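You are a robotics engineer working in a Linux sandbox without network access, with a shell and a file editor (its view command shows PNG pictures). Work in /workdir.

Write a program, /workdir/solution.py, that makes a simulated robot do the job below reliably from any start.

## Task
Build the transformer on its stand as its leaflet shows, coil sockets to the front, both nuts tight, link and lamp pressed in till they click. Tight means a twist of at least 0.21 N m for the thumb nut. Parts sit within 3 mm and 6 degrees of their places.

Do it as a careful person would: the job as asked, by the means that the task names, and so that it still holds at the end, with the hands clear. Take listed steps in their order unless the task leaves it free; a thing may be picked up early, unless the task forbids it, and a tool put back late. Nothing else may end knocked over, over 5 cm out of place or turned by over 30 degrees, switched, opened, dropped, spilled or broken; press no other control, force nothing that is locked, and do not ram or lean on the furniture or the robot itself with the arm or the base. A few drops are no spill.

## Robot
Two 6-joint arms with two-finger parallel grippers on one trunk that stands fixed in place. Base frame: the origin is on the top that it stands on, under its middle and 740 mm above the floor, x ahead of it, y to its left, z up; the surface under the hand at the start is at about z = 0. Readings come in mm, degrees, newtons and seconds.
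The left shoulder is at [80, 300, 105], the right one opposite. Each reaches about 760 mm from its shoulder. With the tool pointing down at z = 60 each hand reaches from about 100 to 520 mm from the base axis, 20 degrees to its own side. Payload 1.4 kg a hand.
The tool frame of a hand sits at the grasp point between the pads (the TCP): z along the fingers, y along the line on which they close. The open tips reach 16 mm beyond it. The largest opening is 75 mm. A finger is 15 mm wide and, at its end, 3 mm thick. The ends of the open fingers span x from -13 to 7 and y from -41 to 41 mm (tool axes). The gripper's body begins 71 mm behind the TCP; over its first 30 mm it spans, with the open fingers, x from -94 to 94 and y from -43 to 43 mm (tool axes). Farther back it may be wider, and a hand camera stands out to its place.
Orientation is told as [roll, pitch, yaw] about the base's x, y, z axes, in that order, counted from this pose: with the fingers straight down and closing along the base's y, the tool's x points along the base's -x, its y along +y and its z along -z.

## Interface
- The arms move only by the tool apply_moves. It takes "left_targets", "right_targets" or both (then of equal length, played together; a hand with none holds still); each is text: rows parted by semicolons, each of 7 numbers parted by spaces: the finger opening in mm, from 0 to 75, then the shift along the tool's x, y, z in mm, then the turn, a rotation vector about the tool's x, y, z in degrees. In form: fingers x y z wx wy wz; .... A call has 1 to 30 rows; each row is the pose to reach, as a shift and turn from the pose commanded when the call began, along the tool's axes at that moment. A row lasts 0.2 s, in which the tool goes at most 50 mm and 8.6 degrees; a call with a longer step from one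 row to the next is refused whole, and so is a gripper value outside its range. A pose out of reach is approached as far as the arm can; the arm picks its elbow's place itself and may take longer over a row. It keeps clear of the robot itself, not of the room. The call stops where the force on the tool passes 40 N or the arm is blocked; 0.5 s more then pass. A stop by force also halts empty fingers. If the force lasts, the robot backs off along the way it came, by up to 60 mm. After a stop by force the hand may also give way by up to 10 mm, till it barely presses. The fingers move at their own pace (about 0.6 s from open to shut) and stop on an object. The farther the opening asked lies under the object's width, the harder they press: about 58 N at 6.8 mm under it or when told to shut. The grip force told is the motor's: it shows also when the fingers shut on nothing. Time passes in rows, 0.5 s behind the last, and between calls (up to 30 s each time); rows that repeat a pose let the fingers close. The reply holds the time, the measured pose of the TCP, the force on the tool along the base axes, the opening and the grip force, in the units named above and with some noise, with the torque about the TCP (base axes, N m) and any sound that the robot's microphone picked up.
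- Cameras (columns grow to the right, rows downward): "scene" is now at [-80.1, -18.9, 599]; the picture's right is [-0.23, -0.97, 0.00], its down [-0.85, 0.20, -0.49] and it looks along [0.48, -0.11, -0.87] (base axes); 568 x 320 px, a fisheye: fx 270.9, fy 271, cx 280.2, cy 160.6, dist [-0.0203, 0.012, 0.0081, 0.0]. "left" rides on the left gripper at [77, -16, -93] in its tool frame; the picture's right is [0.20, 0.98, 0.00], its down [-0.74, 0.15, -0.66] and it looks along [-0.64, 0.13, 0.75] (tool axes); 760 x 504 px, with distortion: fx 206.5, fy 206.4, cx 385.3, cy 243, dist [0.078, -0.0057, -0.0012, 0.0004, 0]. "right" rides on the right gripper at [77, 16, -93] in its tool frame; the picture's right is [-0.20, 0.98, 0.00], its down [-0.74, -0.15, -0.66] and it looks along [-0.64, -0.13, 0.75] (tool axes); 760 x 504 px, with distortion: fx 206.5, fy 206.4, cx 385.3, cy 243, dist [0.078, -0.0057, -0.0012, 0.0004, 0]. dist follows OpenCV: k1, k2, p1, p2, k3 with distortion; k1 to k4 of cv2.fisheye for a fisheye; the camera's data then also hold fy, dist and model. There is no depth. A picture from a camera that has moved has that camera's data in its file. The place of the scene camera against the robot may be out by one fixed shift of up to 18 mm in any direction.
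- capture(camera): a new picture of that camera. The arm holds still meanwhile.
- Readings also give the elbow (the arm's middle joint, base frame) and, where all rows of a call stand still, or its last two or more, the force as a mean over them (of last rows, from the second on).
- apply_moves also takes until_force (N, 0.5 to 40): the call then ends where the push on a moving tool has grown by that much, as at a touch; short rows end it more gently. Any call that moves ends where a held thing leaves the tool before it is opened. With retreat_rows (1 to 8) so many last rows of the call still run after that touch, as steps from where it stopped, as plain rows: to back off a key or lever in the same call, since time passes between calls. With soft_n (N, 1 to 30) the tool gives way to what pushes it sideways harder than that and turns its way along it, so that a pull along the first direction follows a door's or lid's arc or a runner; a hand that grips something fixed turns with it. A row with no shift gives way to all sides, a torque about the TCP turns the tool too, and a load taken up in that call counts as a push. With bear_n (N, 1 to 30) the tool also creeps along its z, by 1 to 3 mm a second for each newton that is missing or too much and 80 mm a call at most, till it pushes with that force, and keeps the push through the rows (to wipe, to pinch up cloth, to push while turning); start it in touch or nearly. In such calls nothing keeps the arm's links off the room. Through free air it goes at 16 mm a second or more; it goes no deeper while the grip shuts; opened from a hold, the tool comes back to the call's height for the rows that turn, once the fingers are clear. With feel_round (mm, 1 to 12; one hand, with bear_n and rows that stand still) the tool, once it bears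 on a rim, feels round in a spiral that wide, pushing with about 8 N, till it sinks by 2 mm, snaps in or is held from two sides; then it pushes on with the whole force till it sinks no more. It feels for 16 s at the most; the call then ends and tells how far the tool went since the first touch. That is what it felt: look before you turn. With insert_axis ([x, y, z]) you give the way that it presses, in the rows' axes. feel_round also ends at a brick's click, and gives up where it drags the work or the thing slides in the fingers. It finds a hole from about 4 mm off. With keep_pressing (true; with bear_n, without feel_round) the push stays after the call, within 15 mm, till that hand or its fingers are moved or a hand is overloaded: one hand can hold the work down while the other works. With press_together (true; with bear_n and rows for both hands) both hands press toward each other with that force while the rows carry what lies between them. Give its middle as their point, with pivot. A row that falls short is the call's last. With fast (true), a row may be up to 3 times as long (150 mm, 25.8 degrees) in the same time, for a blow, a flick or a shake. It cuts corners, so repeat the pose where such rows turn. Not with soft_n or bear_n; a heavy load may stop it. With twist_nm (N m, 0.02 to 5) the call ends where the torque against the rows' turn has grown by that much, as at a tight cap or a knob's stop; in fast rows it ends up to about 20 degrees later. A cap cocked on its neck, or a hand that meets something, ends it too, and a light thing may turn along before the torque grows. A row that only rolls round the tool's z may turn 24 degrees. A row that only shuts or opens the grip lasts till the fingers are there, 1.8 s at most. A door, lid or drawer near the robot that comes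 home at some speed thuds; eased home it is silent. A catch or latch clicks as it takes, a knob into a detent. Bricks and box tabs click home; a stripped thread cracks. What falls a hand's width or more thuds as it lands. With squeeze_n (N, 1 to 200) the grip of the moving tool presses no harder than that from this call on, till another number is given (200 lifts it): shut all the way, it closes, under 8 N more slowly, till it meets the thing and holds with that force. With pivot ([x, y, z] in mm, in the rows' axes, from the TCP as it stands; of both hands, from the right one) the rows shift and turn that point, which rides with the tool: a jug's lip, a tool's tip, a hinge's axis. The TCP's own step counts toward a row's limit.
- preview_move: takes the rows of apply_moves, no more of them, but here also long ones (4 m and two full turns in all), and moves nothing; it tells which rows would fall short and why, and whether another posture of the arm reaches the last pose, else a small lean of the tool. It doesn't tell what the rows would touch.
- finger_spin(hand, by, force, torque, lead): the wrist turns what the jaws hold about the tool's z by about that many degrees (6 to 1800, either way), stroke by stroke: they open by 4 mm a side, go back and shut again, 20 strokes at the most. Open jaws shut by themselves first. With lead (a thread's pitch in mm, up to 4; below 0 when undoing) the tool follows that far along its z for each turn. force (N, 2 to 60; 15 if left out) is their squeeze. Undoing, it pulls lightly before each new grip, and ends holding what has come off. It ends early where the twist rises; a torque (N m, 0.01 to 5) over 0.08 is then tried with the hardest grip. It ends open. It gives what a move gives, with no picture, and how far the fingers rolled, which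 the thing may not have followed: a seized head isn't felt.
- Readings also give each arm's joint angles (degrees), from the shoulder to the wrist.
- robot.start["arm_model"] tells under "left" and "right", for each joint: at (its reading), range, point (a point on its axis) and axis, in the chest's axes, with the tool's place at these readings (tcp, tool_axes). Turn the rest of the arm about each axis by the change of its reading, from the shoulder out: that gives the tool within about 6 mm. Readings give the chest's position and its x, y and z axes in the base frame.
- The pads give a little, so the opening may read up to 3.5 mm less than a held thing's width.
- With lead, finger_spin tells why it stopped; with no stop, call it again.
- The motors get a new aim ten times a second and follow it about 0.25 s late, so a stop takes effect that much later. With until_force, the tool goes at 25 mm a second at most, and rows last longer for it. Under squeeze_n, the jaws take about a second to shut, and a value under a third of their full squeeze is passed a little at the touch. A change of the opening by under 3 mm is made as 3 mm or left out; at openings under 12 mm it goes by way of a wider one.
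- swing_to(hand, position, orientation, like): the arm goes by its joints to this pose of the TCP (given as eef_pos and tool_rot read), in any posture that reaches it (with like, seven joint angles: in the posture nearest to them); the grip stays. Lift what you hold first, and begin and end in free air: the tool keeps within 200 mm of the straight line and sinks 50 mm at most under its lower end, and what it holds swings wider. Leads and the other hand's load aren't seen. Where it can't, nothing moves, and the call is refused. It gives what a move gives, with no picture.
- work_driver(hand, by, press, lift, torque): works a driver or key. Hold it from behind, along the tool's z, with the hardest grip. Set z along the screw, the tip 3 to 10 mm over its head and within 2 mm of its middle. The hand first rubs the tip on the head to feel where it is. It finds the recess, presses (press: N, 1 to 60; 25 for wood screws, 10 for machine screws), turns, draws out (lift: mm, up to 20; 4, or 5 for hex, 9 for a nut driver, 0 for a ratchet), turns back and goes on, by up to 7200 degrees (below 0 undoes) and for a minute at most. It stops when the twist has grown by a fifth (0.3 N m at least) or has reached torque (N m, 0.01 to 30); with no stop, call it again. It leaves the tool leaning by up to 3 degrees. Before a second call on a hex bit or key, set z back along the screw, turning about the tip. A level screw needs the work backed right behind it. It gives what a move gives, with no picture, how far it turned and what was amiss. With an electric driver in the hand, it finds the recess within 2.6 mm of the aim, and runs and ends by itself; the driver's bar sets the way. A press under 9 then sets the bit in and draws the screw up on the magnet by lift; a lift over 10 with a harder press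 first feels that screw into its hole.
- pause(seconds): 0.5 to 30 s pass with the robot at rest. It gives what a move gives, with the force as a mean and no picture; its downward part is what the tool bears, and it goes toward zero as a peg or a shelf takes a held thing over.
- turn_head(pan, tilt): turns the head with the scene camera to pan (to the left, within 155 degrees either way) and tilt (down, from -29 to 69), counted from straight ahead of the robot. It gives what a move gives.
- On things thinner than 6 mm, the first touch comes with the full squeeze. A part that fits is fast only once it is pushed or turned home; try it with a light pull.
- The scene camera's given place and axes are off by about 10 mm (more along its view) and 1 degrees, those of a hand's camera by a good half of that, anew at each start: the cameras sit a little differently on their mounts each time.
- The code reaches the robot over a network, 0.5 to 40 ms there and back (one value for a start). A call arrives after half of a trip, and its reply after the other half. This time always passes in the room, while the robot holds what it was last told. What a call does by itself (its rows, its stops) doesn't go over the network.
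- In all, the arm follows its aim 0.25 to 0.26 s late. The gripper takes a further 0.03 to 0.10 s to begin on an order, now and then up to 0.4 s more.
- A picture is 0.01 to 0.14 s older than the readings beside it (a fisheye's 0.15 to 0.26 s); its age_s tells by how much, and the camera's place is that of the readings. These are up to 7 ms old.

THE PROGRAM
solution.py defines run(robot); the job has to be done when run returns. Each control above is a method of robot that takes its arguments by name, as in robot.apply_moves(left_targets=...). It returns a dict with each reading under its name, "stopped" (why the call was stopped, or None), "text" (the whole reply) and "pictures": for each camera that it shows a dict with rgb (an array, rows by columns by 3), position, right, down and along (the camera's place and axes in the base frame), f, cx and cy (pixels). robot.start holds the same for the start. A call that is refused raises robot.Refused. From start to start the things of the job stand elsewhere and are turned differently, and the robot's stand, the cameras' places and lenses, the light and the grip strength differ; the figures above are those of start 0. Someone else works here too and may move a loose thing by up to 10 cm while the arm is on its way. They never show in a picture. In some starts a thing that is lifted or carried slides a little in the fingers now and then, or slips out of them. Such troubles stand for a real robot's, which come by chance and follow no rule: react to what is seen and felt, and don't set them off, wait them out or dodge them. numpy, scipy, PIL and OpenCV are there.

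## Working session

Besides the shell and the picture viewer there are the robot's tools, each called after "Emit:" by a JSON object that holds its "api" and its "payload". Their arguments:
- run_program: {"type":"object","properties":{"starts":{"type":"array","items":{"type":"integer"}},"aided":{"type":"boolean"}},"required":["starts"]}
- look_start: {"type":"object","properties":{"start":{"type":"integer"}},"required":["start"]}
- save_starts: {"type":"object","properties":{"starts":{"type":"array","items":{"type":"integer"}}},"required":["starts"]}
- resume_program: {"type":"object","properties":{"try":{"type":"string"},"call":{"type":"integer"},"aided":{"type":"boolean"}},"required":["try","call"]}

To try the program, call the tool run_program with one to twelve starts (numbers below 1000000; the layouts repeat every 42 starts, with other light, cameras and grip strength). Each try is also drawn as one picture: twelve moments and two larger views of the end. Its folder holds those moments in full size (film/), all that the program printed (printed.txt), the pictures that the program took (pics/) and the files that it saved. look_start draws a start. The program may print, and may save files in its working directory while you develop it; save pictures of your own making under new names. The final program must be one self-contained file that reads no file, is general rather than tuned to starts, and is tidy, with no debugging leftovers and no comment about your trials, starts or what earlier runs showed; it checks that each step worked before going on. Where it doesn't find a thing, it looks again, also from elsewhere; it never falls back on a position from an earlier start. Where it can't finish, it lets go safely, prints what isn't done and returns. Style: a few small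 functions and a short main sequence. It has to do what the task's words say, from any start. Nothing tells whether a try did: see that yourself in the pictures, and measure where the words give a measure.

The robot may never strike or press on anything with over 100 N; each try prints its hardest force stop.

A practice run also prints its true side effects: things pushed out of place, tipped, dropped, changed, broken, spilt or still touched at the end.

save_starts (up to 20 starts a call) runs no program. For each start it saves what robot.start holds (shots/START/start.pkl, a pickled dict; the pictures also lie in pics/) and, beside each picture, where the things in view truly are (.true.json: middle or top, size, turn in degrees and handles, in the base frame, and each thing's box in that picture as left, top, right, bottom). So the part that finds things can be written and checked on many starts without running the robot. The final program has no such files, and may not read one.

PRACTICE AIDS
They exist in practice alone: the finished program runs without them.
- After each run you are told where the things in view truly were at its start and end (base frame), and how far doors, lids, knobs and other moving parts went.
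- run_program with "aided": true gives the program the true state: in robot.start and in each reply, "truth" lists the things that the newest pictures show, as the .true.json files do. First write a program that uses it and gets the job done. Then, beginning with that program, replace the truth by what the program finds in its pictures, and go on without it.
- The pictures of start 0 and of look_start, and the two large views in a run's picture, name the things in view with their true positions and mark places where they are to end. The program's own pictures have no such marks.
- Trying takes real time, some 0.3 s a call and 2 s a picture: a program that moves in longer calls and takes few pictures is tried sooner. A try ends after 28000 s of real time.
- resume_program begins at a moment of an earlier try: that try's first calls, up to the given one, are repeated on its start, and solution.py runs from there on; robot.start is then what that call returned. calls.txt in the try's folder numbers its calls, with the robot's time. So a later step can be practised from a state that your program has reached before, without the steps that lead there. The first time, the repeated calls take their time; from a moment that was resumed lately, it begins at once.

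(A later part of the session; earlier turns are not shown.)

Emit:
{"api": "run_program", "payload": {"starts": [36,5,9,11,40,7], "aided": true}}

```text
start 36: the program ran to its end; ended at 357 s after 191 calls; force stops 0; side effects: none; picture: runs/018_start36/film.png
truly, at the start (base frame, mm): iron core middle [414.0, -4.0, 35.0], turned -175.0 degrees; red coil middle [187.0, -333.0, 23.0], turned -77.0 degrees; blue coil middle [257.0, -53.0, 23.0], turned 84.0 degrees; iron yoke middle [474.0, -418.0, 10.0], turned -140.0 degrees; clamp bar middle [473.0, -188.0, 6.0], turned -100.0 degrees; thumb nut middle [357.0, -123.0, 8.0], turned 96.0 degrees; thumb nut middle [279.0, -455.0, 8.0], turned 153.0 degrees; yellow bridging link middle [348.0, -440.0, 24.0], turned -77.0 degrees; white lamp block middle [95.0, -445.0, 8.0], turned -151.0 degrees; five keycap middle [235.0, -641.0, 7.0], turned -114.0 degrees; three keycap middle [234.0, -694.0, 7.0], turned -67.0 degrees; minus keycap middle [288.0, -638.0, 7.0], turned -70.0 degrees; equals keycap middle [288.0, -696.0, 7.0], turned -62.0 degrees; seven keycap middle [337.0, -638.0, 7.0], turned -69.0 degrees; red patch lead middle [368.0, 145.0, 3.0]; six keycap middle [338.0, -696.0, 7.0], turned -94.0 degrees
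truly, at the end (base frame, mm): iron core middle [335.0, -270.0, 51.0], turned 90.0 degrees; red coil middle [323.0, -235.0, 59.0], turned -90.0 degrees; blue coil middle [325.0, -306.0, 59.0], turned -90.0 degrees; iron yoke middle [334.0, -270.0, 96.0], turned -90.0 degrees; clamp bar middle [334.0, -270.0, 112.0], turned 90.0 degrees; thumb nut middle [357.0, -123.0, 8.0], turned 96.0 degrees; white lamp block middle [95.0, -445.0, 8.0], turned -151.0 degrees; small beech holder middle [355.0, -470.0, 10.0], turned -77.0 degrees; display module middle [460.0, -665.0, 6.0], turned -86.0 degrees; zero keycap middle [391.0, -641.0, 7.0], turned -120.0 degrees; two keycap middle [390.0, -697.0, 7.0], turned -66.0 degrees; transformer leaflet middle [633.0, -269.0, 133.0], turned -90.0 degrees; calculator chart middle [629.0, -830.0, 133.0], turned -90.0 degrees; kit calculator case middle [340.0, -830.0, 18.0], turned -90.0 degrees
holder 0.36x1, core 0.64x1, red 0.53x1, blue 0.66x1, yoke 0.66x1, clamp 0.44x1, left 0.63x1, right 0.53x1, link 0.53x1, lamp 0.38x2
Mishap: the clamp bar is not where it was.
Mishap: the clamp bar is not where it was.
Mishap: no grip on the clamp bar is within reach.
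Mishap: no grip on the clamp bar is within reach.
 File "solution.py", line 1635, in body
    persist(install, cell, thing, tries=4)
    ~~~~~~~^^^^^^^^^^^^^^^^^^^^^^^^^^^^^^^
  File "solution.py", line 1487, in persist
    raise Failed(f"gave up after {tries} tries")
<run_path>.Failed: gave up after 4 tries

core[-0.2 -0.6 -0.1] red[-0.2 0.6 0.4] blue[ 0.6 -0.1 0.2] yoke[ 0.  0.9 -0.2] [0, 0, 0, 0, 0]

start 5: the program ran to its end; ended at 1457 s after 789 calls; force stops 0; side effects: none; picture: runs/018_start5/film.png
truly, at the start (base frame, mm): iron core middle [359.0, 177.0, 35.0], turned -86.0 degrees; red coil middle [178.0, -118.0, 23.0], turned -60.0 degrees; blue coil middle [247.0, 72.0, 23.0], turned -75.0 degrees; iron yoke middle [527.0, -309.0, 10.0], turned -16.0 degrees; clamp bar middle [460.0, -163.0, 6.0], turned -106.0 degrees; thumb nut middle [470.0, -18.0, 8.0], turned 28.0 degrees; thumb nut middle [173.0, -214.0, 8.0], turned -139.0 degrees; yellow bridging link middle [352.0, -232.0, 24.0], turned -88.0 degrees; white lamp block middle [215.0, -356.0, 8.0], turned 123.0 degrees; green patch lead middle [368.0, 267.0, 3.0]; small beech holder middle [353.0, -263.0, 10.0], turned -88.0 degrees; red patch lead middle [368.0, 345.0, 3.0]; green banana plug middle [261.0, 287.0, 6.0], turned -90.0 degrees; red banana plug middle [261.0, 325.0, 6.0], turned -90.0 degrees; green banana plug middle [261.0, 247.0, 6.0], turned -90.0 degrees; red banana plug middle [261.0, 365.0, 6.0], turned -90.0 degrees
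truly, at the end (base frame, mm): iron core middle [335.0, -70.0, 51.0], turned -90.0 degrees; red coil middle [324.0, -35.0, 59.0], turned -90.0 degrees; blue coil middle [324.0, -105.0, 59.0], turned -90.0 degrees; iron yoke middle [334.0, -69.0, 96.0], turned 90.0 degrees; clamp bar middle [335.0, -70.0, 112.0], turned -90.0 degrees; thumb nut middle [335.0, 6.0, 125.0], turned -2.0 degrees; thumb nut middle [335.0, -146.0, 125.0], turned 159.0 degrees; yellow bridging link middle [352.0, -232.0, 24.0], turned -88.0 degrees; white lamp block middle [215.0, -356.0, 8.0], turned 123.0 degrees; small beech holder middle [353.0, -263.0, 10.0], turned -88.0 degrees; transformer leaflet middle [623.0, -42.0, 133.0], turned -91.0 degrees; red banana plug middle [261.0, 365.0, 6.0], turned -90.0 degrees; seven keycap middle [337.0, -438.0, 7.0], turned -69.0 degrees; zero keycap middle [391.0, -441.0, 7.0], turned -120.0 degrees; minus keycap middle [288.0, -438.0, 7.0], turned -70.0 degrees; red banana plug middle [261.0, 325.0, 6.0], turned -90.0 degrees
holder 0.36x1, core 0.42x1, red 0.68x1, blue 0.77x1, yoke 0.63x1, clamp 0.37x6, left 0.54x1, right 0.44x1, link 0.76x1, lamp 0.2x5
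! ['stopped in row 11 (right hand): the held thing left the tool; the commanded pose is now the measured one']
Mishap: the right arm was stopped: stopped in row 11 (right hand): the held thing left the tool; the commanded pose is now the measured one.
! ['stopped in row 8 (right hand): the held thing left the tool; the commanded pose is now the measured one']
Mishap: the right arm was stopped: stopped in row 8 (right hand): the held thing left the tool; the commanded pose is now the measured one.
! ['stopped in row 9 (right hand): the held thing left the tool; the commanded pose is now the measured one']
Mishap: the right arm was stopped: stopped in row 9 (right hand): the held thing left the tool; the commanded pose is now the measured one.
! ['stopped in row 10 (right hand): the held thing left the tool; the commanded pose is now the measured one']
Mishap: the right arm was stopped: stopped in row 10 (right hand): the held thing left the tool; the commanded pose is now the measured one.
Mishap: row 1 steps farther than a row can; nothing moved.
! ['stopped in row 9 (right hand): the held thing left the tool; the commanded pose is now the measured one']
Mishap: the right arm was stopped: stopped in row 9 (right hand): the held thing left the tool; the commanded pose is now the measured one.
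, in body
    if thing.shape is NUT: persist(run_down, cell, thing)
                           ~~~~~~~^^^^^^^^^^^^^^^^^^^^^^^
  File "solution.py", line 1487, in persist
    raise Failed(f"gave up after {tries} tries")
<run_path>.Failed: gave up after 6 tries

core[-0.2 0.5 -0.3] red[0. 0.8 0.4] blue[ 0.2 -0.6 0.5] yoke[-0.1 -0. -0.1] clamp[ 0.4 -0.2 -0.9] [0, 0, 0, 1, 0, 0, 0]

start 9: the program ran to its end; ended at 1832 s after 888 calls; force stops 0; side effects: none; picture: runs/018_start9/film.png
truly, at the start (base frame, mm): iron core middle [468.0, 156.0, 35.0], turned -146.0 degrees; red coil middle [182.0, -148.0, 23.0], turned -86.0 degrees; blue coil middle [276.0, 135.0, 23.0], turned 76.0 degrees; iron yoke middle [483.0, -339.0, 10.0], turned -171.0 degrees; clamp bar middle [452.0, -137.0, 6.0], turned -87.0 degrees; thumb nut middle [383.0, 70.0, 8.0], turned 57.0 degrees; thumb nut middle [226.0, -278.0, 8.0], turned 81.0 degrees; yellow bridging link middle [286.0, -225.0, 6.0], turned 84.0 degrees; white lamp block middle [315.0, -306.0, 8.0], turned -17.0 degrees; small beech holder middle [380.0, -255.0, 10.0], turned -90.0 degrees; green patch lead middle [368.0, 267.0, 3.0]; red patch lead middle [368.0, 345.0, 3.0]; green banana plug middle [261.0, 287.0, 6.0], turned -90.0 degrees; red banana plug middle [261.0, 325.0, 6.0], turned -90.0 degrees; green banana plug middle [261.0, 247.0, 6.0], turned -90.0 degrees; zero keycap middle [391.0, -441.0, 7.0], turned -120.0 degrees
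truly, at the end (base frame, mm): iron core middle [335.0, -70.0, 51.0], turned -90.0 degrees; red coil middle [324.0, -35.0, 59.0], turned -90.0 degrees; blue coil middle [324.0, -105.0, 59.0], turned -89.0 degrees; iron yoke middle [335.0, -71.0, 96.0], turned -90.0 degrees; clamp bar middle [335.0, -71.0, 112.0], turned -90.0 degrees; thumb nut middle [335.0, 6.0, 125.0], turned 165.0 degrees; thumb nut middle [335.0, -146.0, 125.0], turned 152.0 degrees; yellow bridging link middle [300.0, -34.0, 63.0], turned 90.0 degrees; white lamp block middle [300.0, -106.0, 71.0], turned 90.0 degrees; transformer leaflet middle [646.0, -89.0, 133.0], turned -92.0 degrees; small beech holder middle [380.0, -255.0, 10.0], turned -90.0 degrees; green patch lead middle [368.0, 267.0, 3.0]; green banana plug middle [261.0, 247.0, 6.0], turned -90.0 degrees; red banana plug middle [261.0, 365.0, 6.0], turned -90.0 degrees; red banana plug middle [261.0, 325.0, 6.0], turned -90.0 degrees; green banana plug middle [261.0, 287.0, 6.0], turned -90.0 degrees
 the tool; the commanded pose is now the measured one']
Mishap: the left arm was stopped: stopped in row 11 (left hand): the held thing left the tool; the commanded pose is now the measured one.
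Mishap: something is in the left hand's way.
Mishap: the clamp bar is not where it was.
Mishap: no grip on the clamp bar is within reach.
tight right nut 0.12 156
tight left nut 0.12 44
tight right nut 0.35 24
tight left nut 0.35 40
tight right nut 0.35 24
! 0 [ 0.25 -0.1   2.06 -0.29 -0.05 -0.27] [-0.5, 0.7, 1.4]
! 3 [-0.08  0.35  0.33 -0.09  0.01  0.02] [0.0, -2.5, 3.9]
! 6 [-0.55  0.9  -0.75 -0.12  0.24  0.23] [-1.5, 1.7, 5.9]
! 9 [-0.98  1.15 -1.8  -0.07  0.44  0.33] [1.6, -0.1, 7.6]
! 12 [-1.66  0.82 -3.32 -0.36  0.73  0.51] [0.7, -0.4, 9.7]
! 15 [-1.98  0.9  -4.4  -0.51  0.77  0.58] [1.6, 0.3, 14.0]
! 18 [-2.78  1.33 -5.81 -0.56  1.11  0.9 ] [1.6, -0.7, 14.5]
! 21 [-3.62  0.55 -7.93 -1.02  1.31  0.96] [0.9, 0.4, 17.3]
! 24 [ -4.6   -0.52 -12.21  -1.58   1.73   1.13] [3.1, -1.0, 17.7]
! 27 [ -5.06  -0.4  -12.62  -1.72   1.86   1.27] [1.8, 1.7, 20.5]
! 30 [ -5.41  -0.09 -13.58  -1.74   1.98   1.47] [-0.5, 6.6, 24.1]
! 33 [ -6.34   0.61 -14.77  -1.76   2.29   1.77] [3.2, 1.8, 26.5]
! 0 [ 0.67 -0.45  1.82  0.06 -0.03 -0.46] [0.1, 1.3, 1.8]
! 3 [-0.42 -0.5  -0.35  0.15  0.17 -0.26] [0.6, 3.1, 4.7]
! 6 [-1.05 -0.36 -1.4   0.18  0.37 -0.17] [0.6, -0.3, 5.0]
! 9 [-1.73  0.28 -2.55  0.06  0.61  0.16] [0.1, -0.6, 7.9]
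! 12 [-2.29 -0.34 -3.75 -0.08  0.74  0.24] [-0.7, 0.0, 11.7]
! 15 [-3.   -0.84 -5.05 -0.21  0.96  0.28] [1.3, 2.1, 11.3]
! 18 [-4.58  0.14 -6.79 -0.16  1.25  0.53] [0.9, 3.0, 14.0]
! 21 [ -6.25  -0.99 -10.93  -0.53   1.7    0.55] [2.7, 2.8, 15.5]
! 24 [ -7.26  -1.3  -12.75  -0.76   2.04   0.76] [0.1, 0.2, 16.1]
! 27 [ -8.35  -1.12 -13.75  -0.85   2.67   1.02] [1.0, -4.2, 20.6]
! 30 [ -8.98  -1.11 -14.39  -0.77   2.86   1.03] [0.6, -0.9, 24.1]
! 33 [ -9.67  -0.74 -15.16  -0.64   3.05   1.17] [1.9, 0.5, 26.5]
Mishap: the lamp is not where it was.
Mishap: the lamp is nowhere in sight.
Mishap: the lamp is nowhere in sight.
Mishap: the lamp is nowhere in sight.
 File "solution.py", line 1635, in body
    persist(install, cell, thing, tries=4)
    ~~~~~~~^^^^^^^^^^^^^^^^^^^^^^^^^^^^^^^
  File "solution.py", line 1487, in persist
    raise Failed(f"gave up after {tries} tries")
<run_path>.Failed: gave up after 4 tries

core[ 0.3 0.4 -0.4] red[0.2 0.2 0.9] blue[ 0.7 -0.1 0.7] yoke[-0.1 -0.8 0.1] clamp[-0.1 -0.6 0.5] link[-1.2 0.5 0. ] [0, 0, 0, 0, 0, 0, 0, 0, 0]

start 11: the program ran to its end; ended at 1217 s after 697 calls; force stops 0; side effects: none; picture: runs/018_start11/film.png
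truly, at the start (base frame, mm): iron core middle [350.0, 127.0, 35.0], turned 65.0 degrees; red coil middle [165.0, -262.0, 23.0], turned -44.0 degrees; blue coil middle [140.0, 5.0, 23.0], turned -102.0 degrees; iron yoke middle [412.0, -294.0, 10.0], turned -136.0 degrees; clamp bar middle [63.0, -110.0, 6.0], turned -12.0 degrees; thumb nut middle [430.0, -83.0, 8.0], turned -17.0 degrees; thumb nut middle [220.0, -346.0, 8.0], turned 10.0 degrees; yellow bridging link middle [308.0, -302.0, 24.0], turned -85.0 degrees; white lamp block middle [371.0, -9.0, 8.0], turned -166.0 degrees; red patch lead middle [318.0, 295.0, 3.0]; small beech holder middle [311.0, -333.0, 10.0], turned -85.0 degrees; green patch lead middle [318.0, 217.0, 3.0]; red banana plug middle [211.0, 315.0, 6.0], turned -90.0 degrees; red banana plug middle [211.0, 275.0, 6.0], turned -90.0 degrees; green banana plug middle [211.0, 237.0, 6.0], turned -90.0 degrees; zero keycap middle [341.0, -491.0, 7.0], turned -120.0 degrees
truly, at the end (base frame, mm): iron core middle [285.0, -120.0, 51.0], turned 90.0 degrees; red coil middle [275.0, -85.0, 59.0], turned -90.0 degrees; blue coil middle [274.0, -154.0, 59.0], turned -90.0 degrees; iron yoke middle [285.0, -117.0, 96.0], turned -90.0 degrees; clamp bar middle [286.0, -120.0, 112.0], turned -90.0 degrees; thumb nut middle [285.0, -44.0, 125.0], turned -15.0 degrees; thumb nut middle [285.0, -196.0, 125.0], turned 88.0 degrees; yellow bridging link middle [250.0, -84.0, 63.0], turned -90.0 degrees; white lamp block middle [371.0, -9.0, 8.0], turned -166.0 degrees; green patch lead middle [318.0, 217.0, 3.0]; three keycap middle [184.0, -544.0, 7.0], turned -67.0 degrees; five keycap middle [185.0, -491.0, 7.0], turned -114.0 degrees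; equals keycap middle [238.0, -546.0, 7.0], turned -62.0 degrees; minus keycap middle [238.0, -488.0, 7.0], turned -70.0 degrees; transformer leaflet middle [583.0, -147.0, 133.0], turned -92.0 degrees; green banana plug middle [211.0, 197.0, 6.0], turned -90.0 degrees
holder 0.28x2, core 0.42x1, red 0.51x1, blue 0.72x1, yoke 0.67x1, clamp 0.29x2, left 0.55x1, right 0.65x1, link 0.75x1, lamp 0.43x1
tight right nut 0.12 4
tight left nut 0.12 8
tight right nut 0.35 8
tight left nut 0.35 36
tight right nut 0.35 4
! 0 [ 1.11  0.5   2.54  0.17  0.14 -0.09] [-0.4, 2.5, 2.5]
! 3 [0.77 0.41 1.74 0.1  0.14 0.12] [-0.8, 0.9, 6.2]
! 6 [0.01 0.33 1.22 0.31 0.23 0.03] [-0.1, 2.6, 8.6]
! 9 [-0.71  0.24 -0.6   0.18  0.44  0.09] [0.7, 0.5, 8.8]
! 12 [-1.71  0.05 -0.81 -0.04  0.45  0.48] [0.6, 0.6, 12.4]
! 15 [-2.37 -0.98 -1.62 -0.38  0.66  0.51] [0.2, 0.3, 14.6]
! 18 [-2.42 -1.63 -2.11 -0.53  0.67  0.46] [-1.0, 0.9, 16.4]
! 21 [-3.01 -2.39 -4.84 -1.02  0.98  0.43] [0.5, 1.2, 17.9]
! 24 [-4.02 -4.41 -6.93 -1.44  1.19  0.55] [0.4, 1.6, 20.6]
! 27 [-4.37 -4.66 -7.24 -1.51  1.29  0.58] [0.2, 1.8, 22.4]
! 30 [-4.89 -4.66 -7.66 -1.51  1.39  0.59] [1.7, 0.2, 26.4]
! 33 [-5.11 -4.84 -7.86 -1.66  1.49  0.61] [0.7, 2.2, 26.7]
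Mishap: the lamp is not where it was.
Mishap: the lamp is not where it was.
Mishap: the lamp is not where it was.
Mishap: the lamp is not where it was.
 File "solution.py", line 1635, in body
    persist(install, cell, thing, tries=4)
    ~~~~~~~^^^^^^^^^^^^^^^^^^^^^^^^^^^^^^^
  File "solution.py", line 1487, in persist
    raise Failed(f"gave up after {tries} tries")
<run_path>.Failed: gave up after 4 tries

core[-0.2 0.5 -0.4] red[0. 0.8 0.2] blue[-0.2 -1.  0.6] yoke[1. 1.4 0.5] clamp[ 0.4 -0.9 1.1] link[-0.5 0.  0.9] [0, 1, 0, 2, 0, 0, 0, 0]

start 40: the program ran to its end; ended at 300 s after 121 calls; force stops 0; side effects: none; picture: runs/018_start40/film.png
truly, at the start (base frame, mm): iron core middle [146.0, -188.0, 35.0], turned -64.0 degrees; red coil middle [173.0, -331.0, 23.0], turned -103.0 degrees; blue coil middle [262.0, 43.0, 23.0], turned -95.0 degrees; iron yoke middle [455.0, -346.0, 10.0], turned 56.0 degrees; clamp bar middle [223.0, -136.0, 6.0], turned -81.0 degrees; thumb nut middle [452.0, 48.0, 8.0], turned -169.0 degrees; thumb nut middle [295.0, -362.0, 8.0], turned -133.0 degrees; yellow bridging link middle [358.0, -328.0, 24.0], turned -80.0 degrees; white lamp block middle [449.0, -43.0, 8.0], turned -166.0 degrees; red patch lead middle [368.0, 245.0, 3.0]; small beech holder middle [363.0, -358.0, 10.0], turned -80.0 degrees; green patch lead middle [368.0, 167.0, 3.0]; red banana plug middle [261.0, 265.0, 6.0], turned -90.0 degrees; red banana plug middle [261.0, 225.0, 6.0], turned -90.0 degrees; green banana plug middle [261.0, 187.0, 6.0], turned -90.0 degrees; green banana plug middle [261.0, 147.0, 6.0], turned -90.0 degrees
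truly, at the end (base frame, mm): iron core middle [335.0, -170.0, 51.0], turned 90.0 degrees; red coil middle [173.0, -331.0, 23.0], turned -103.0 degrees; blue coil middle [262.0, 43.0, 23.0], turned -95.0 degrees; iron yoke middle [455.0, -346.0, 10.0], turned 56.0 degrees; clamp bar middle [223.0, -136.0, 6.0], turned -81.0 degrees; thumb nut middle [452.0, 48.0, 8.0], turned -169.0 degrees; thumb nut middle [295.0, -362.0, 8.0], turned -133.0 degrees; yellow bridging link middle [358.0, -328.0, 24.0], turned -80.0 degrees; white lamp block middle [449.0, -43.0, 8.0], turned -166.0 degrees; small beech holder middle [363.0, -358.0, 10.0], turned -80.0 degrees; five keycap middle [235.0, -541.0, 7.0], turned -114.0 degrees; three keycap middle [234.0, -594.0, 7.0], turned -67.0 degrees; minus keycap middle [288.0, -538.0, 7.0], turned -70.0 degrees; equals keycap middle [288.0, -596.0, 7.0], turned -62.0 degrees; transformer leaflet middle [621.0, -165.0, 133.0], turned -90.0 degrees; seven keycap middle [337.0, -538.0, 7.0], turned -69.0 degrees
holder 0.39x1, core 0.44x4, red 0.64x1, blue 0.53x1, yoke 0.5x1, clamp 0.37x1 BAD, left 0.54x1, right 0.54x1, link 0.79x1, lamp 0.39x1
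Mishap: something is in the left hand's way.
Mishap: something is in the left hand's way.
Mishap: something is in the left hand's way.
Mishap: the core does not sit right.
 File "solution.py", line 1635, in body
    persist(install, cell, thing, tries=4)
    ~~~~~~~^^^^^^^^^^^^^^^^^^^^^^^^^^^^^^^
  File "solution.py", line 1487, in persist
    raise Failed(f"gave up after {tries} tries")
<run_path>.Failed: gave up after 4 tries

core[-0.5 1. -3.3] [0]

start 7: the program ran to its end; ended at 354 s after 170 calls; force stops 0; side effects: none; picture: runs/018_start7/film.png
truly, at the start (base frame, mm): iron core middle [342.0, 5.0, 35.0], turned 9.0 degrees; red coil middle [232.0, -425.0, 23.0], turned -76.0 degrees; blue coil middle [236.0, -90.0, 23.0], turned -137.0 degrees; iron yoke middle [463.0, -460.0, 10.0], turned 120.0 degrees; clamp bar middle [476.0, -302.0, 6.0], turned 75.0 degrees; thumb nut middle [380.0, -131.0, 8.0], turned 124.0 degrees; thumb nut middle [176.0, -506.0, 8.0], turned 129.0 degrees; yellow bridging link middle [317.0, -416.0, 6.0], turned 143.0 degrees; white lamp block middle [238.0, -348.0, 10.0], turned -179.0 degrees; red patch lead middle [368.0, 145.0, 3.0]; small beech holder middle [380.0, -455.0, 10.0], turned -90.0 degrees; red banana plug middle [261.0, 165.0, 6.0], turned -90.0 degrees; half adder chart middle [629.0, 310.0, 133.0], turned -90.0 degrees; transformer leaflet middle [628.0, -230.0, 133.0], turned -90.0 degrees; red banana plug middle [261.0, 125.0, 6.0], turned -90.0 degrees; green patch lead middle [368.0, 67.0, 3.0]
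truly, at the end (base frame, mm): iron core middle [335.0, -270.0, 51.0], turned -90.0 degrees; red coil middle [325.0, -235.0, 59.0], turned -90.0 degrees; blue coil middle [325.0, -305.0, 59.0], turned -89.0 degrees; iron yoke middle [335.0, -270.0, 96.0], turned -90.0 degrees; clamp bar middle [476.0, -302.0, 6.0], turned 75.0 degrees; thumb nut middle [380.0, -131.0, 8.0], turned 124.0 degrees; thumb nut middle [176.0, -506.0, 8.0], turned 129.0 degrees; transformer leaflet middle [642.0, -230.0, 133.0], turned -93.0 degrees; green patch lead middle [368.0, 67.0, 3.0]; green banana plug middle [261.0, 47.0, 6.0], turned -90.0 degrees; red patch lead middle [368.0, 145.0, 3.0]; green banana plug middle [261.0, 87.0, 6.0], turned -90.0 degrees; red banana plug middle [261.0, 125.0, 6.0], turned -90.0 degrees; red banana plug middle [261.0, 165.0, 6.0], turned -90.0 degrees
holder 0.56x1, core 0.68x1, red 0.54x1, blue 0.66x1, yoke 0.42x1, clamp 0.34x3 BAD, left 0.53x1, right 0.61x1, link 0.44x1, lamp 0.28x2
! ['stopped in row 5 (right hand): the held thing left the tool; the commanded pose is now the measured one']
Mishap: the right arm was stopped: stopped in row 5 (right hand): the held thing left the tool; the commanded pose is now the measured one.
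Mishap: the clamp bar is not where it was.
Mishap: no grip on the clamp bar is within reach.
Mishap: no grip on the clamp bar is within reach.
Mishap: no grip on the clamp bar is within reach.
 File "solution.py", line 1635, in body
    persist(install, cell, thing, tries=4)
    ~~~~~~~^^^^^^^^^^^^^^^^^^^^^^^^^^^^^^^
  File "solution.py", line 1487, in persist
    raise Failed(f"gave up after {tries} tries")
<run_path>.Failed: gave up after 4 tries

core[ 1.  0.3 -0.2] red[0.4 0.3 0.8] blue[-0.4 -0.2 0.4] yoke[ 0.  0.5 -0.3] [0, 0, 0, 0]
```

```bash
cd /workdir; cat dev/lib.py; echo; grep -n "" runs/018_start36/notes.txt | grep -v "settle\|lower" | tail -60 | cut -c1-170
```

```text
import glob,pickle,json,sys,time
for _f in sorted(glob.glob('/workdir/src/[a-y]_*.py')): exec(compile(open(_f).read(),_f,'exec'))
np.set_printoptions(precision=2,suppress=True,linewidth=170)
def load(s): return pickle.load(open(f'/workdir/shots/{s}/start.pkl','rb'))
def truth_pose(x):
    n=x['name']; c=x['centre']; y=x.get('yaw',0)
    kind=[k for k in('core','coil','yoke','bar','nut','link','lamp','holder') if k in n.split()]
    if not kind: return None
    kind=kind[0]; T=pose(c)@turn(2,y-90)
    if kind=='coil': return n.split()[0],pose((c[0],c[1],c[2]-23))@turn(2,y+90)@shift(10.5,0,0)
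    if x['tilt']>45: T=T@turn(1,90)
    T=T@shift(0,0,-x['size'][2]/2)
    if kind=='nut': T[2,3]-=.5
    return kind,T
def truth(s):
    out={}
    for f in sorted(glob.glob(f'/workdir/shots/{s}/pics/*.true.json')):
        for x in json.load(open(f))['things']:
            p=truth_pose(x)
            if p: out[(p[0],tuple(x['centre']))]=p
    return list(out.values())
SH=dict(core=CORE,yoke=YOKE,bar=BAR,nut=NUT,link=LINK,lamp=LAMP,holder=HOLDER,red=coil_shape('red'),blue=coil_shape('blue'),stand=STAND)
def draw(view,items,scale=1,gam=.7,flip=False):
    im=cv2.resize((255*(view.picture['rgb']/255.)**gam).astype(np.uint8),None,fx=scale,fy=scale,interpolation=cv2.INTER_CUBIC)
    for m,T in items:
        for u in view.edges(m,T,[b for b in items if b[1] is not T])[1]:
            x,y=((u+.5)*scale-.5).round().astype(int); im[y,x]=(0,255,0)
    return im[::-1,::-1].copy() if flip else im
def sheet(ims,cols,name='s'):
    ims=list(ims); h=max(i.shape[0] for i in ims); w=max(i.shape[1] for i in ims)
    ims=[np.pad(i,((0,h-i.shape[0]),(0,w-i.shape[1]),(0,0))) for i in ims]
    while len(ims)%cols: ims.append(ims[0]*0)
    cv2.imwrite(f'/workdir/pics/{name}.png',np.vstack([np.hstack(ims[i:i+cols]) for i in range(0,len(ims),cols)])[...,::-1])
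STANDS=pickle.load(open('/workdir/dev/stands.pkl','rb'))
def true_stand(s):
    p=STANDS[s%42][:2,3]; return shift(round((p[0]-335.5)/50)*50+335.5,round((p[1]+70)/50)*50-70,0)
def log_of(run): return pickle.load(open(f'/workdir/runs/{run}/log.pkl','rb'))
def view_of(l):
    hand=inv(l[7]); r=[(FINGER_SHAPE, hand @ np.diag([1, s, 1, 1]) @ shift(y=l[6] / 2)) for s in pm(1)] + [(PALM_SHAPE, hand)]
    v=View(l[2],l[3],r); v.table=l[4]; v.side=l[1]; return v
def survey_of(run):
    L=log_of(run); end=[l for l in L if l[0]=='end'][0]; V=[view_of(l) for l in L if l[0]=='look' and l[8]]
    for v,p in zip(V,end[3]): v.pose=p
    s=int(run.split('start')[1]); W=end[1]@inv(true_stand(s))
    return V,end[1],[(k,W@T) for k,T in truth(s%42)],end
def cell_of(run,label):
    g=globals(); src=open('/workdir/src/z_dev.py').read(); 
    if 'restore' not in g:
        exec(src[src.index('def restore'):src.index('def truth_pose')],g)
    class R: pass
    return restore(R,f'/workdir/runs/{run}/ck_{label}.pkl')
def note(*a): pass

143:look 29 right 0.66 440 fix [ 0.34 -0.5  -0.21]
144:track core 0.82 18 -0.2 [-0.04 -0.23 -0.02  0.28 -0.05 -0.02]
145:miss [ 0.37 -0.73  9.11  0.36 -0.73  9.34]
147:grip 0.68 [ 0.39  0.01 -0.17  0.06 -0.03 -0.03]
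148:look 30 right 0.63 423 fix [ 0.22 -0.42 -0.24]
149:track core 0.79 18 -0.23 [-0.07 -0.24 -0.02  0.3  -0.07 -0.03]
150:miss [-0.02 -0.1  -0.11 -0.08 -0.1  -0.09]
153:inserted yoke 0
154:look 31 right 0.68 479 fix [0.32 0.08 0.02]
155:track yoke 0.65 85 0.39 [ 0.25  0.88  0.08  0.   -0.   -0.13]
156:seated yoke [ 0.02  0.92 -0.21  0.03 -0.01  0.01]
157:ck yoke 141
158:plan clamp bar 40.0 right 0 [ 1.    0.    0.    0.    0.38 -0.92 -0.   -5.55 19.4 ] 0.0 True
159:look 32 right 0.50 270 fix [-0.03 -0.26 -0.11]
160:track clamp bar 0.98 213 -0.05 [ 0.12  0.09 -0.37 -0.01  0.07  0.09]
161:mishap the clamp bar is not where it was
162:ck mishap144 144
163:find clamp bar 0 None 0
164:look 33 right 0.45 259 fix [-0.01 -0.07 -0.12]
165:find clamp bar 0.5 [ 484.22 -203.35   -0.5 ] 0
166:plan clamp bar 40.0 right 0 [-1.    0.   -0.    0.    0.13 -0.99 -0.   -1.63 18.39] 0.0 True
167:look 34 right 0.50 138 fix [ 0.18 -0.08  0.11]
168:track clamp bar 0.8 175 0.81 [ 0.51  0.3   0.02 -0.05 -0.04  0.17]
170:look 35 right 0.53 130 fix [ 0.14 -0.39  0.2 ]
171:track clamp bar 0.76 164 0.76 [ 0.13 -0.27 -0.03 -0.01 -0.04 -0.17]
174:width 23.5
175:grip 0.63 [-0.04 -0.31  0.67  0.72 -2.2  -0.63]
176:look 36 right 0.52 151 fix [-0.04 -0.11 -0.54]
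177:suits 27.42044185559226
178:grip 0.65 [ 0.2   0.31 -0.08 -0.    1.37  0.42]
179:look 37 right 0.62 296 fix [ 0.17 -0.07  0.09]
180:miss [-2.56 -1.39  9.25 -1.86 -1.42 11.93]
182:grip 0.7 [-0.12  0.12 -0.59 -0.23  0.35  0.14]
183:look 38 right 0.63 312 fix [ 0.05  0.14 -0.04]
184:miss [1.17 0.73 0.45 1.18 0.73 1.85]
193:inserted clamp bar 0
194:look 39 right 0.61 335 fix [0.15 0.16 0.1 ]
195:track clamp bar 0.84 176 0.06 [-0.1   0.17 -0.03 -0.04  0.08 -0.23]
196:mishap the clamp bar is not where it was
197:ck mishap178 178
198:find clamp bar 0 None 0
199:look 40 right 0.46 352 fix [-0.34  0.05  0.02]
200:find clamp bar 0.0 None 0
201:look 41 right 0.58 525 fix [0.51 0.16 0.05]
202:find clamp bar 0.0 None 0
203:look 42 right 0.46 367 fix [0.11 0.05 0.  ]
204:find clamp bar 0.0 None 0
205:look 43 right 0.52 459 fix [ 0.39  0.1  -0.11]
206:find clamp bar 0.28 [ 563.87 -405.75    0.47] 0
207:look 44 right 0.66 90 fix [0.14 0.03 0.17]
208:find clamp bar 0.32 [ 563.66 -407.06    0.89] 1
209:plan clamp bar inf right 0 [ -1.     0.     0.     0.     0.79  -0.61  -0.   -13.49  16.35] 0.0 True
210:mishap no grip on the clamp bar is within reach
211:ck mishap189 189
212:find clamp bar 0 None 0
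213:look 45 right 0.00 0 fix [0. 0. 0.]
214:find clamp bar 0.43 [ 564.14 -406.7     0.21] 0
215:plan clamp bar inf right 0 [ -1.     0.     0.     0.     0.79  -0.61  -0.   -13.49  16.35] 0.0 True
216:mishap no grip on the clamp bar is within reach
217:ck mishap191 191
```

View /workdir/runs/018_start9/film.png

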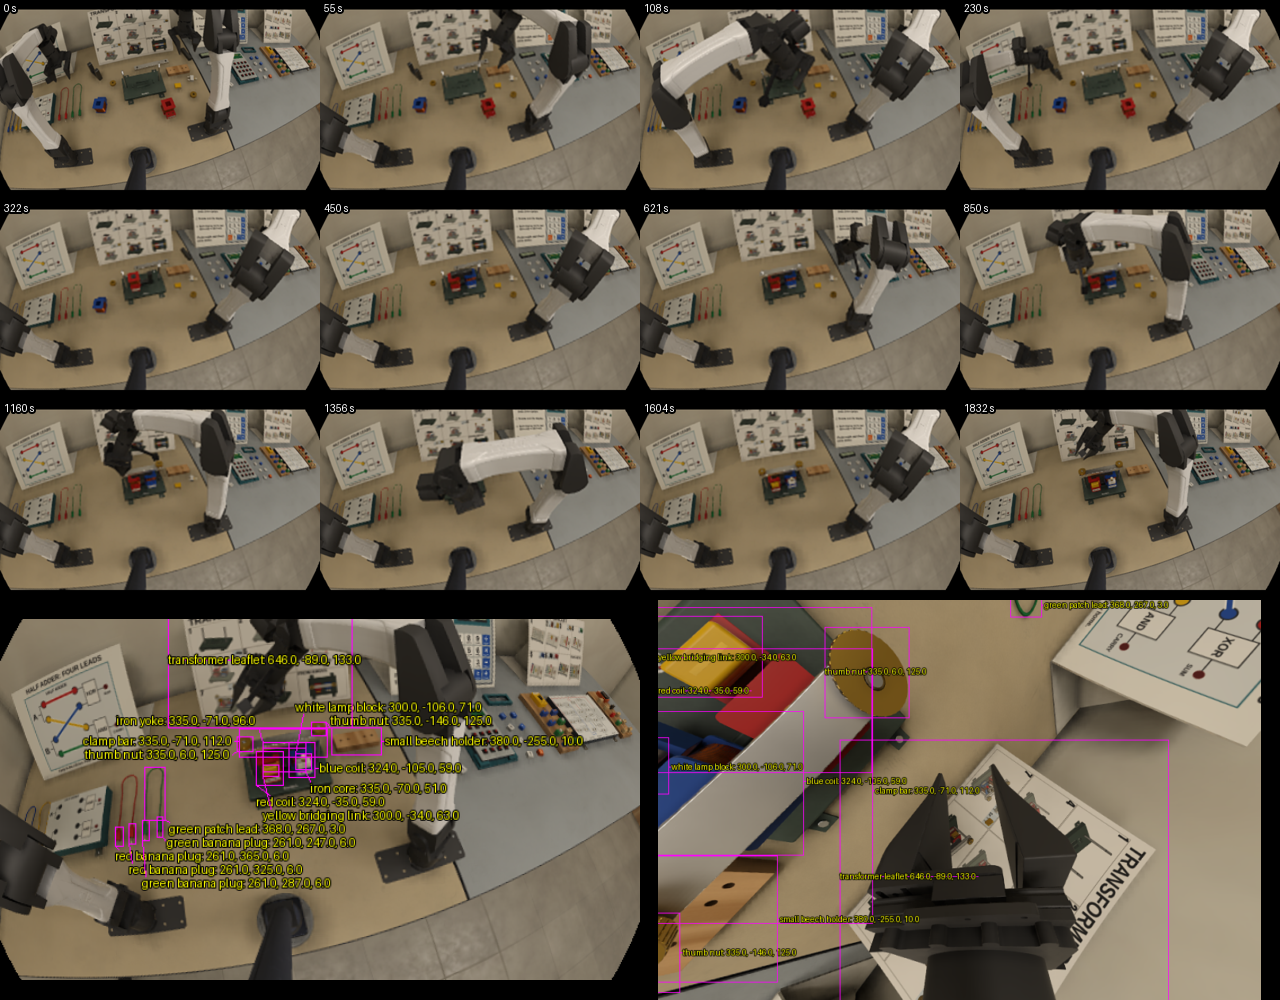

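```bash
cd /workdir; ls runs/018_start9 | head -50; grep -c "" runs/018_start9/calls.txt; grep -n -i "click\|heard" runs/018_start*/calls.txt runs/018_start*/printed.txt | head; sed -n 1,3p runs/018_start9/calls.txt | cut -c1-300; grep -n "ck " runs/018_start9/notes.txt; cat runs/018_start9/printed.txt | head -30 | cut -c1-200
```

```text
calls.txt
ck_blue.pkl
ck_clamp.pkl
ck_core.pkl
ck_lampin.pkl
ck_left.pkl
ck_link.pkl
ck_linkin.pkl
ck_mishap129.pkl
ck_mishap212.pkl
ck_mishap215.pkl
ck_mishap223.pkl
ck_mishap778.pkl
ck_mishap820.pkl
ck_mishap849.pkl
ck_mishap888.pkl
ck_red.pkl
ck_right.pkl
ck_survey.pkl
ck_tight.pkl
ck_yoke.pkl
film
film.png
log.pkl
notes.txt
pics
printed.txt
solution.py
888
1 13.8 s apply_moves
2 18.1 s apply_moves
3 18.1 s capture
30:ck survey 39
37:track core 0.65 162 0.91 [ 0.42  0.19  0.22 -0.34  0.15 -0.26]
40:track core 0.69 203 0.93 [ 0.13 -0.24  0.04 -0.06 -0.02  0.24]
66:track core 0.53 132 0.91 [ 0.82 -0.77 -0.04  0.14  0.02  0.03]
68:ck core 82
71:track red coil 0.7 189 0.99 [ 0.09  0.02  0.43 -0.11 -0.07 -0.18]
74:track red coil 0.7 192 0.97 [ 0.32 -0.05 -0.13 -0.05 -0.1  -0.1 ]
83:track core 0.67 117 0.92 [-0.1  -0.05 -0.   -0.06 -0.03 -0.11]
88:track core 0.68 116 0.86 [-0.07 -0.02 -0.   -0.01  0.02 -0.05]
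104:track red coil 0.68 181 0.97 [ 0.08 -0.12 -0.03 -0.26  0.14  0.1 ]
106:ck red 118
109:track blue coil 0.54 117 0.9 [ 0.5   0.01  0.43  0.1   0.12 -0.05]
112:track blue coil 0.51 113 0.88 [ 0.36  0.05  0.09  0.    0.05 -0.03]
120:ck mishap129 129
126:track blue coil 0.78 197 0.9 [-0.58  0.38 -0.51  0.16  0.12 -0.1 ]
129:track blue coil 0.71 183 0.92 [ 0.15  0.35 -0.15  0.07  0.07  0.04]
138:track core 0.69 34 0.82 [-0.14 -0.16 -0.01  0.03 -0.06 -0.13]
143:track core 0.65 24 0.93 [-0.04 -0.01 -0.    0.   -0.04 -0.06]
160:track blue coil 0.69 151 0.95 [-0.18 -0.85 -0.28  0.52  0.04  0.03]
162:ck blue 176
165:track yoke 0.75 100 0.99 [ 0.87  0.63  0.45  0.12 -0.    0.07]
168:track yoke 0.8 105 1.0 [-0.1   0.02  0.07 -0.06  0.12  0.13]
177:track core 0.84 16 -0.04 [-0.01 -0.13 -0.01  0.17 -0.02 -0.02]
182:track core 0.93 9 -0.36 [ 0.02 -0.13 -0.01  0.17  0.01  0.02]
189:track yoke 0.77 96 0.6 [ 0.41 -0.34 -0.12 -0.02 -0.15 -0.03]
191:ck yoke 206
194:track clamp bar 0.38 67 0.64 [2.87 0.11 0.   0.   0.   0.  ]
196:ck mishap212 212
199:track clamp bar 0.32 60 -0.34 [ 8.13 -0.38 -0.08 -0.01  0.01 -2.02]
201:ck mishap215 215
211:ck mishap223 223
223:track clamp bar 0.75 144 0.75 [ 0.2   6.34  0.19 -0.02 -0.04  0.08]
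226:track clamp bar 0.89 173 0.72 [ 0.34  0.08  0.06  0.03 -0.07  0.  ]
253:track clamp bar 0.78 149 0.23 [ 0.54 -0.04 -0.04 -0.   -0.06  0.02]
255:ck clamp 269
258:track left nut 0.59 39 0.81 [ 0.05  0.53  0.11  0.02 -0.14  0.01]
261:track left nut 0.65 43 0.81 [-0.13 -0.17 -0.01  0.1   0.22  0.  ]
275:track left nut 0.75 50 0.75 [-0.29 -0.19  0.08 -0.18  0.01 -0.06]
278:track left nut 0.76 52 0.78 [ 0.28 -0.15  0.13 -0.04 -0.06 -0.04]
281:track left nut 0.75 50 0.77 [-0.04 -0.08  0.02 -0.05  0.07  0.  ]
348:ck left 445
351:track right nut 0.69 45 0.83 [-0.27 -0.66  0.18  0.22 -0.31  0.01]
354:track right nut 0.63 42 0.81 [ 0.27 -0.14  0.06  0.13 -0.06 -0.01]
408:ck right 576
501:ck tight 694
504:track link 0.75 85 0.38 [-0.06  0.32 -0.14 -0.01 -0.   -0.13]
507:track link 0.73 79 0.41 [-0.01  0.12  0.11  0.28 -0.05  0.04]
516:track red coil 0.55 76 0.56 [ 0.01 -0.44 -0.05 -0.17 -0.16  0.17]
521:track red coil 0.47 56 0.5 [-0.05 -0.16 -0.01 -0.16 -0.05 -0.01]
528:ck linkin 720
542:track link 0.89 29 0.82 [-1.13 -0.02  0.75 -0.35 -0.02 -0.14]
544:ck link 737
547:track lamp 0.85 105 0.48 [ 0.11  0.54 -0.99  0.48 -0.06  0.03]
550:track lamp 0.79 101 0.42 [ 0.01  0.49  0.54  0.13 -0.12  0.06]
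559:track blue coil 0.49 82 0.45 [-0.04  0.11 -0.04  0.42 -0.26 -0.26]
564:track blue coil 0.56 66 0.28 [ 0.02 -0.03 -0.01  0.22 -0.08 -0.08]
571:ck lampin 761
585:track lamp 0.71 56 0.09 [-0.02 -1.54  1.2   0.19  0.01  0.15]
587:ck mishap778 778
613:ck mishap820 820
639:ck mishap849 849
665:ck mishap888 888
holder 0.5x1, core 0.55x1, red 0.49x1, blue 0.75x1, yoke 0.47x1, clamp 0.55x1 BAD, left 0.53x1, right 0.68x1, link 0.27x2, lamp 0.28x2
! ['stopped in row 11 (left hand): the held thing left the tool; the commanded pose is now the measured one']
Mishap: the left arm was stopped: stopped in row 11 (left hand): the held thing left the tool; the commanded pose is now the measured one.
Mishap: something is in the left hand's way.
Mishap: the clamp bar is not where it was.
Mishap: no grip on the clamp bar is within reach.
tight right nut 0.12 156
tight left nut 0.12 44
tight right nut 0.35 24
tight left nut 0.35 40
tight right nut 0.35 24
! 0 [ 0.25 -0.1   2.06 -0.29 -0.05 -0.27] [-0.5, 0.7, 1.4]
! 3 [-0.08  0.35  0.33 -0.09  0.01  0.02] [0.0, -2.5, 3.9]
! 6 [-0.55  0.9  -0.75 -0.12  0.24  0.23] [-1.5, 1.7, 5.9]
! 9 [-0.98  1.15 -1.8  -0.07  0.44  0.33] [1.6, -0.1, 7.6]
! 12 [-1.66  0.82 -3.32 -0.36  0.73  0.51] [0.7, -0.4, 9.7]
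! 15 [-1.98  0.9  -4.4  -0.51  0.77  0.58] [1.6, 0.3, 14.0]
! 18 [-2.78  1.33 -5.81 -0.56  1.11  0.9 ] [1.6, -0.7, 14.5]
! 21 [-3.62  0.55 -7.93 -1.02  1.31  0.96] [0.9, 0.4, 17.3]
! 24 [ -4.6   -0.52 -12.21  -1.58   1.73   1.13] [3.1, -1.0, 17.7]
! 27 [ -5.06  -0.4  -12.62  -1.72   1.86   1.27] [1.8, 1.7, 20.5]
! 30 [ -5.41  -0.09 -13.58  -1.74   1.98   1.47] [-0.5, 6.6, 24.1]
! 33 [ -6.34   0.61 -14.77  -1.76   2.29   1.77] [3.2, 1.8, 26.5]
! 0 [ 0.67 -0.45  1.82  0.06 -0.03 -0.46] [0.1, 1.3, 1.8]
! 3 [-0.42 -0.5  -0.35  0.15  0.17 -0.26] [0.6, 3.1, 4.7]
! 6 [-1.05 -0.36 -1.4   0.18  0.37 -0.17] [0.6, -0.3, 5.0]
! 9 [-1.73  0.28 -2.55  0.06  0.61  0.16] [0.1, -0.6, 7.9]
! 12 [-2.29 -0.34 -3.75 -0.08  0.74  0.24] [-0.7, 0.0, 11.7]
! 15 [-3.   -0.84 -5.05 -0.21  0.96  0.28] [1.3, 2.1, 11.3]
! 18 [-4.58  0.14 -6.79 -0.16  1.25  0.53] [0.9, 3.0, 14.0]
```

```bash
cd /workdir; awk '/ck tight/{f=1} f' runs/018_start9/notes.txt | cut -c1-150 | head -120
```

```text
ck tight 694
plan link 38.0 right 0 [  0.     1.     0.     0.97   0.    -0.26 -12.07   0.    29.24] 0.0 True
look 90 right 0.43 339 fix [ 0.36  0.12 -0.1 ]
track link 0.75 85 0.38 [-0.06  0.32 -0.14 -0.01 -0.   -0.13]
settle 0 [-0.75  0.94  0.57]
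look 91 right 0.45 271 fix [0.55 0.34 0.2 ]
track link 0.73 79 0.41 [-0.01  0.12  0.11  0.28 -0.05  0.04]
settle 0 [-0.16  0.38 -1.07]
settle 1 [ 0.38 -0.29  0.  ]
width 29.2
grip 0.67 [ 0.06 -0.05 -0.18 -0.05 -0.41  0.09]
look 92 right 0.50 381 fix [ 0.84 -0.03 -1.68]
suits 19.275157486667794
grip 0.61 [ 0.18 -0.34 -0.08  0.2  -0.35 -0.15]
look 93 right 0.52 586 fix [ 0.78 -0.25  0.56]
track red coil 0.55 76 0.56 [ 0.01 -0.44 -0.05 -0.17 -0.16  0.17]
miss [-5.83  2.89  9.01 -5.92  2.89  9.04]
settle 0 [ 0.38 -0.06  0.45  0.41 -0.06  0.4 ]
grip 0.6 [ 0.14 -0.01 -0.08 -0.07 -0.37  0.17]
look 94 right 0.55 599 fix [ 1.   -0.56  0.62]
track red coil 0.47 56 0.5 [-0.05 -0.16 -0.01 -0.16 -0.05 -0.01]
miss [ 0.7  -0.14  0.42  0.74 -0.14  0.44]
settle 8 [-0.15 -0.46  0.06 -0.19 -0.46 -0.04]
lower 18.0 0 [-0.18 -0.31 18.01]
lower 12.0 0 [ 0.02  0.85 12.47]
lower 7 0 [0.12 0.31 9.48]
inserted link 0
ck linkin 720
! 0 [ 0.25 -0.1   2.06 -0.29 -0.05 -0.27] [-0.5, 0.7, 1.4]
! 3 [-0.08  0.35  0.33 -0.09  0.01  0.02] [0.0, -2.5, 3.9]
! 6 [-0.55  0.9  -0.75 -0.12  0.24  0.23] [-1.5, 1.7, 5.9]
! 9 [-0.98  1.15 -1.8  -0.07  0.44  0.33] [1.6, -0.1, 7.6]
! 12 [-1.66  0.82 -3.32 -0.36  0.73  0.51] [0.7, -0.4, 9.7]
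! 15 [-1.98  0.9  -4.4  -0.51  0.77  0.58] [1.6, 0.3, 14.0]
! 18 [-2.78  1.33 -5.81 -0.56  1.11  0.9 ] [1.6, -0.7, 14.5]
! 21 [-3.62  0.55 -7.93 -1.02  1.31  0.96] [0.9, 0.4, 17.3]
! 24 [ -4.6   -0.52 -12.21  -1.58   1.73   1.13] [3.1, -1.0, 17.7]
! 27 [ -5.06  -0.4  -12.62  -1.72   1.86   1.27] [1.8, 1.7, 20.5]
! 30 [ -5.41  -0.09 -13.58  -1.74   1.98   1.47] [-0.5, 6.6, 24.1]
! 33 [ -6.34   0.61 -14.77  -1.76   2.29   1.77] [3.2, 1.8, 26.5]
look 95 right 0.54 601 fix [ 0.5  -0.32 -0.16]
track link 0.89 29 0.82 [-1.13 -0.02  0.75 -0.35 -0.02 -0.14]
seated link [-1.22  0.52  0.03 -0.84 -0.43 -0.18]
ck link 737
plan lamp 24.0 right 0 [  0.     1.    -0.     0.87  -0.    -0.5  -10.83   0.    28.75] 0.0 True
look 96 right 0.73 83 fix [ 0.53 -0.14 -0.16]
track lamp 0.85 105 0.48 [ 0.11  0.54 -0.99  0.48 -0.06  0.03]
settle 0 [-0.69  0.22 -0.53]
look 97 right 0.58 49 fix [ 0.57 -0.18 -0.16]
track lamp 0.79 101 0.42 [ 0.01  0.49  0.54  0.13 -0.12  0.06]
settle 0 [ 0.44  0.05 -0.74]
settle 2 [ 0.41 -0.31  0.05]
width 29.2
grip 0.71 [-0.37  0.36  0.13 -0.16 -0.69 -0.1 ]
look 98 right 0.64 74 fix [ 0.11  0.24 -0.01]
suits 15.423446499575267
grip 0.7 [ 0.07 -0.08 -0.03  0.22 -0.29 -0.19]
look 99 right 0.56 608 fix [ 0.59 -0.03  0.01]
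track blue coil 0.49 82 0.45 [-0.04  0.11 -0.04  0.42 -0.26 -0.26]
miss [-4.8   3.47  5.63 -5.15  3.47  5.6 ]
settle 1 [ 0.42 -1.02  0.29  0.41 -1.02  0.25]
grip 0.69 [ 0.02 -0.03 -0.18  0.14 -0.5  -0.15]
look 100 right 0.53 539 fix [ 0.47 -0.08 -0.31]
track blue coil 0.56 66 0.28 [ 0.02 -0.03 -0.01  0.22 -0.08 -0.08]
miss [ 0.35 -1.27  0.17  0.33 -1.27  0.04]
settle 4 [-0.17  0.27  0.05 -0.26  0.27  0.02]
lower 16.2 0 [-0.2   0.26 16.24]
lower 10.2 0 [ 0.22 -0.41 11.32]
lower 5.2 0 [0.7  0.35 6.62]
inserted lamp 0
ck lampin 761
! 0 [ 0.67 -0.45  1.82  0.06 -0.03 -0.46] [0.1, 1.3, 1.8]
! 3 [-0.42 -0.5  -0.35  0.15  0.17 -0.26] [0.6, 3.1, 4.7]
! 6 [-1.05 -0.36 -1.4   0.18  0.37 -0.17] [0.6, -0.3, 5.0]
! 9 [-1.73  0.28 -2.55  0.06  0.61  0.16] [0.1, -0.6, 7.9]
! 12 [-2.29 -0.34 -3.75 -0.08  0.74  0.24] [-0.7, 0.0, 11.7]
! 15 [-3.   -0.84 -5.05 -0.21  0.96  0.28] [1.3, 2.1, 11.3]
! 18 [-4.58  0.14 -6.79 -0.16  1.25  0.53] [0.9, 3.0, 14.0]
! 21 [ -6.25  -0.99 -10.93  -0.53   1.7    0.55] [2.7, 2.8, 15.5]
! 24 [ -7.26  -1.3  -12.75  -0.76   2.04   0.76] [0.1, 0.2, 16.1]
! 27 [ -8.35  -1.12 -13.75  -0.85   2.67   1.02] [1.0, -4.2, 20.6]
! 30 [ -8.98  -1.11 -14.39  -0.77   2.86   1.03] [0.6, -0.9, 24.1]
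! 33 [ -9.67  -0.74 -15.16  -0.64   3.05   1.17] [1.9, 0.5, 26.5]
look 101 right 0.55 593 fix [ 0.5  -0.26 -0.11]
track lamp 0.71 56 0.09 [-0.02 -1.54  1.2   0.19  0.01  0.15]
mishap the lamp is not where it was
ck mishap778 778
find lamp 0 None 0
look 102 left 0.54 453 fix [0.04 0.14 0.05]
find lamp 0.0 None 0
look 103 right 0.52 394 fix [-0.4  -0.34  0.07]
find lamp 0.0 None 0
look 104 right 0.62 638 fix [-0.44  0.35  0.18]
find lamp 0.0 None 0
look 105 right 0.57 552 fix [0.08 0.21 0.04]
find lamp 0.12 [544.88 301.28   7.95] 0
look 106 left 0.00 0 fix [0. 0. 0.]
find lamp 0.11 [ 535.1  -410.62    8.1 ] 0
look 107 right 0.00 0 fix [0. 0. 0.]
find lamp 0.04 [ 585.71 -425.42    8.07] 0
look 108 left 0.55 411 fix [-0.21  0.04 -0.16]
find lamp 0.11 [ 607.24 -294.      8.02] 0
look 109 right 0.00 0 fix [0. 0. 0.]
find lamp 0.02 [559.37 110.28   7.92] 0
look 110 right 0.83 52 fix [0. 0. 0.]
find lamp 0.02 [559.37 110.28   7.92] 0
look 111 right 0.64 600 fix [-0.23 -0.39  0.24]
find lamp 0.01 [557.31 -12.25   8.17] 0
look 112 left 0.40 331 fix [0. 0. 0.]
find lamp 0.01 [557.31 -12.25   8.17] 0
look 113 right 0.62 666 fix [0.31 0.31 0.41]
mishap the lamp is nowhere in sight
ck mishap820 820
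find lamp 0 None 0
look 114 right 0.64 564 fix [ 0.   -0.03  0.22]
find lamp 0.0 None 0
look 115 right 0.53 560 fix [-0.26  0.03  0.1 ]
find lamp 0.0 None 0
look 116 right 0.57 383 fix [-0.3   0.11  0.06]
find lamp 0.0 None 0
```

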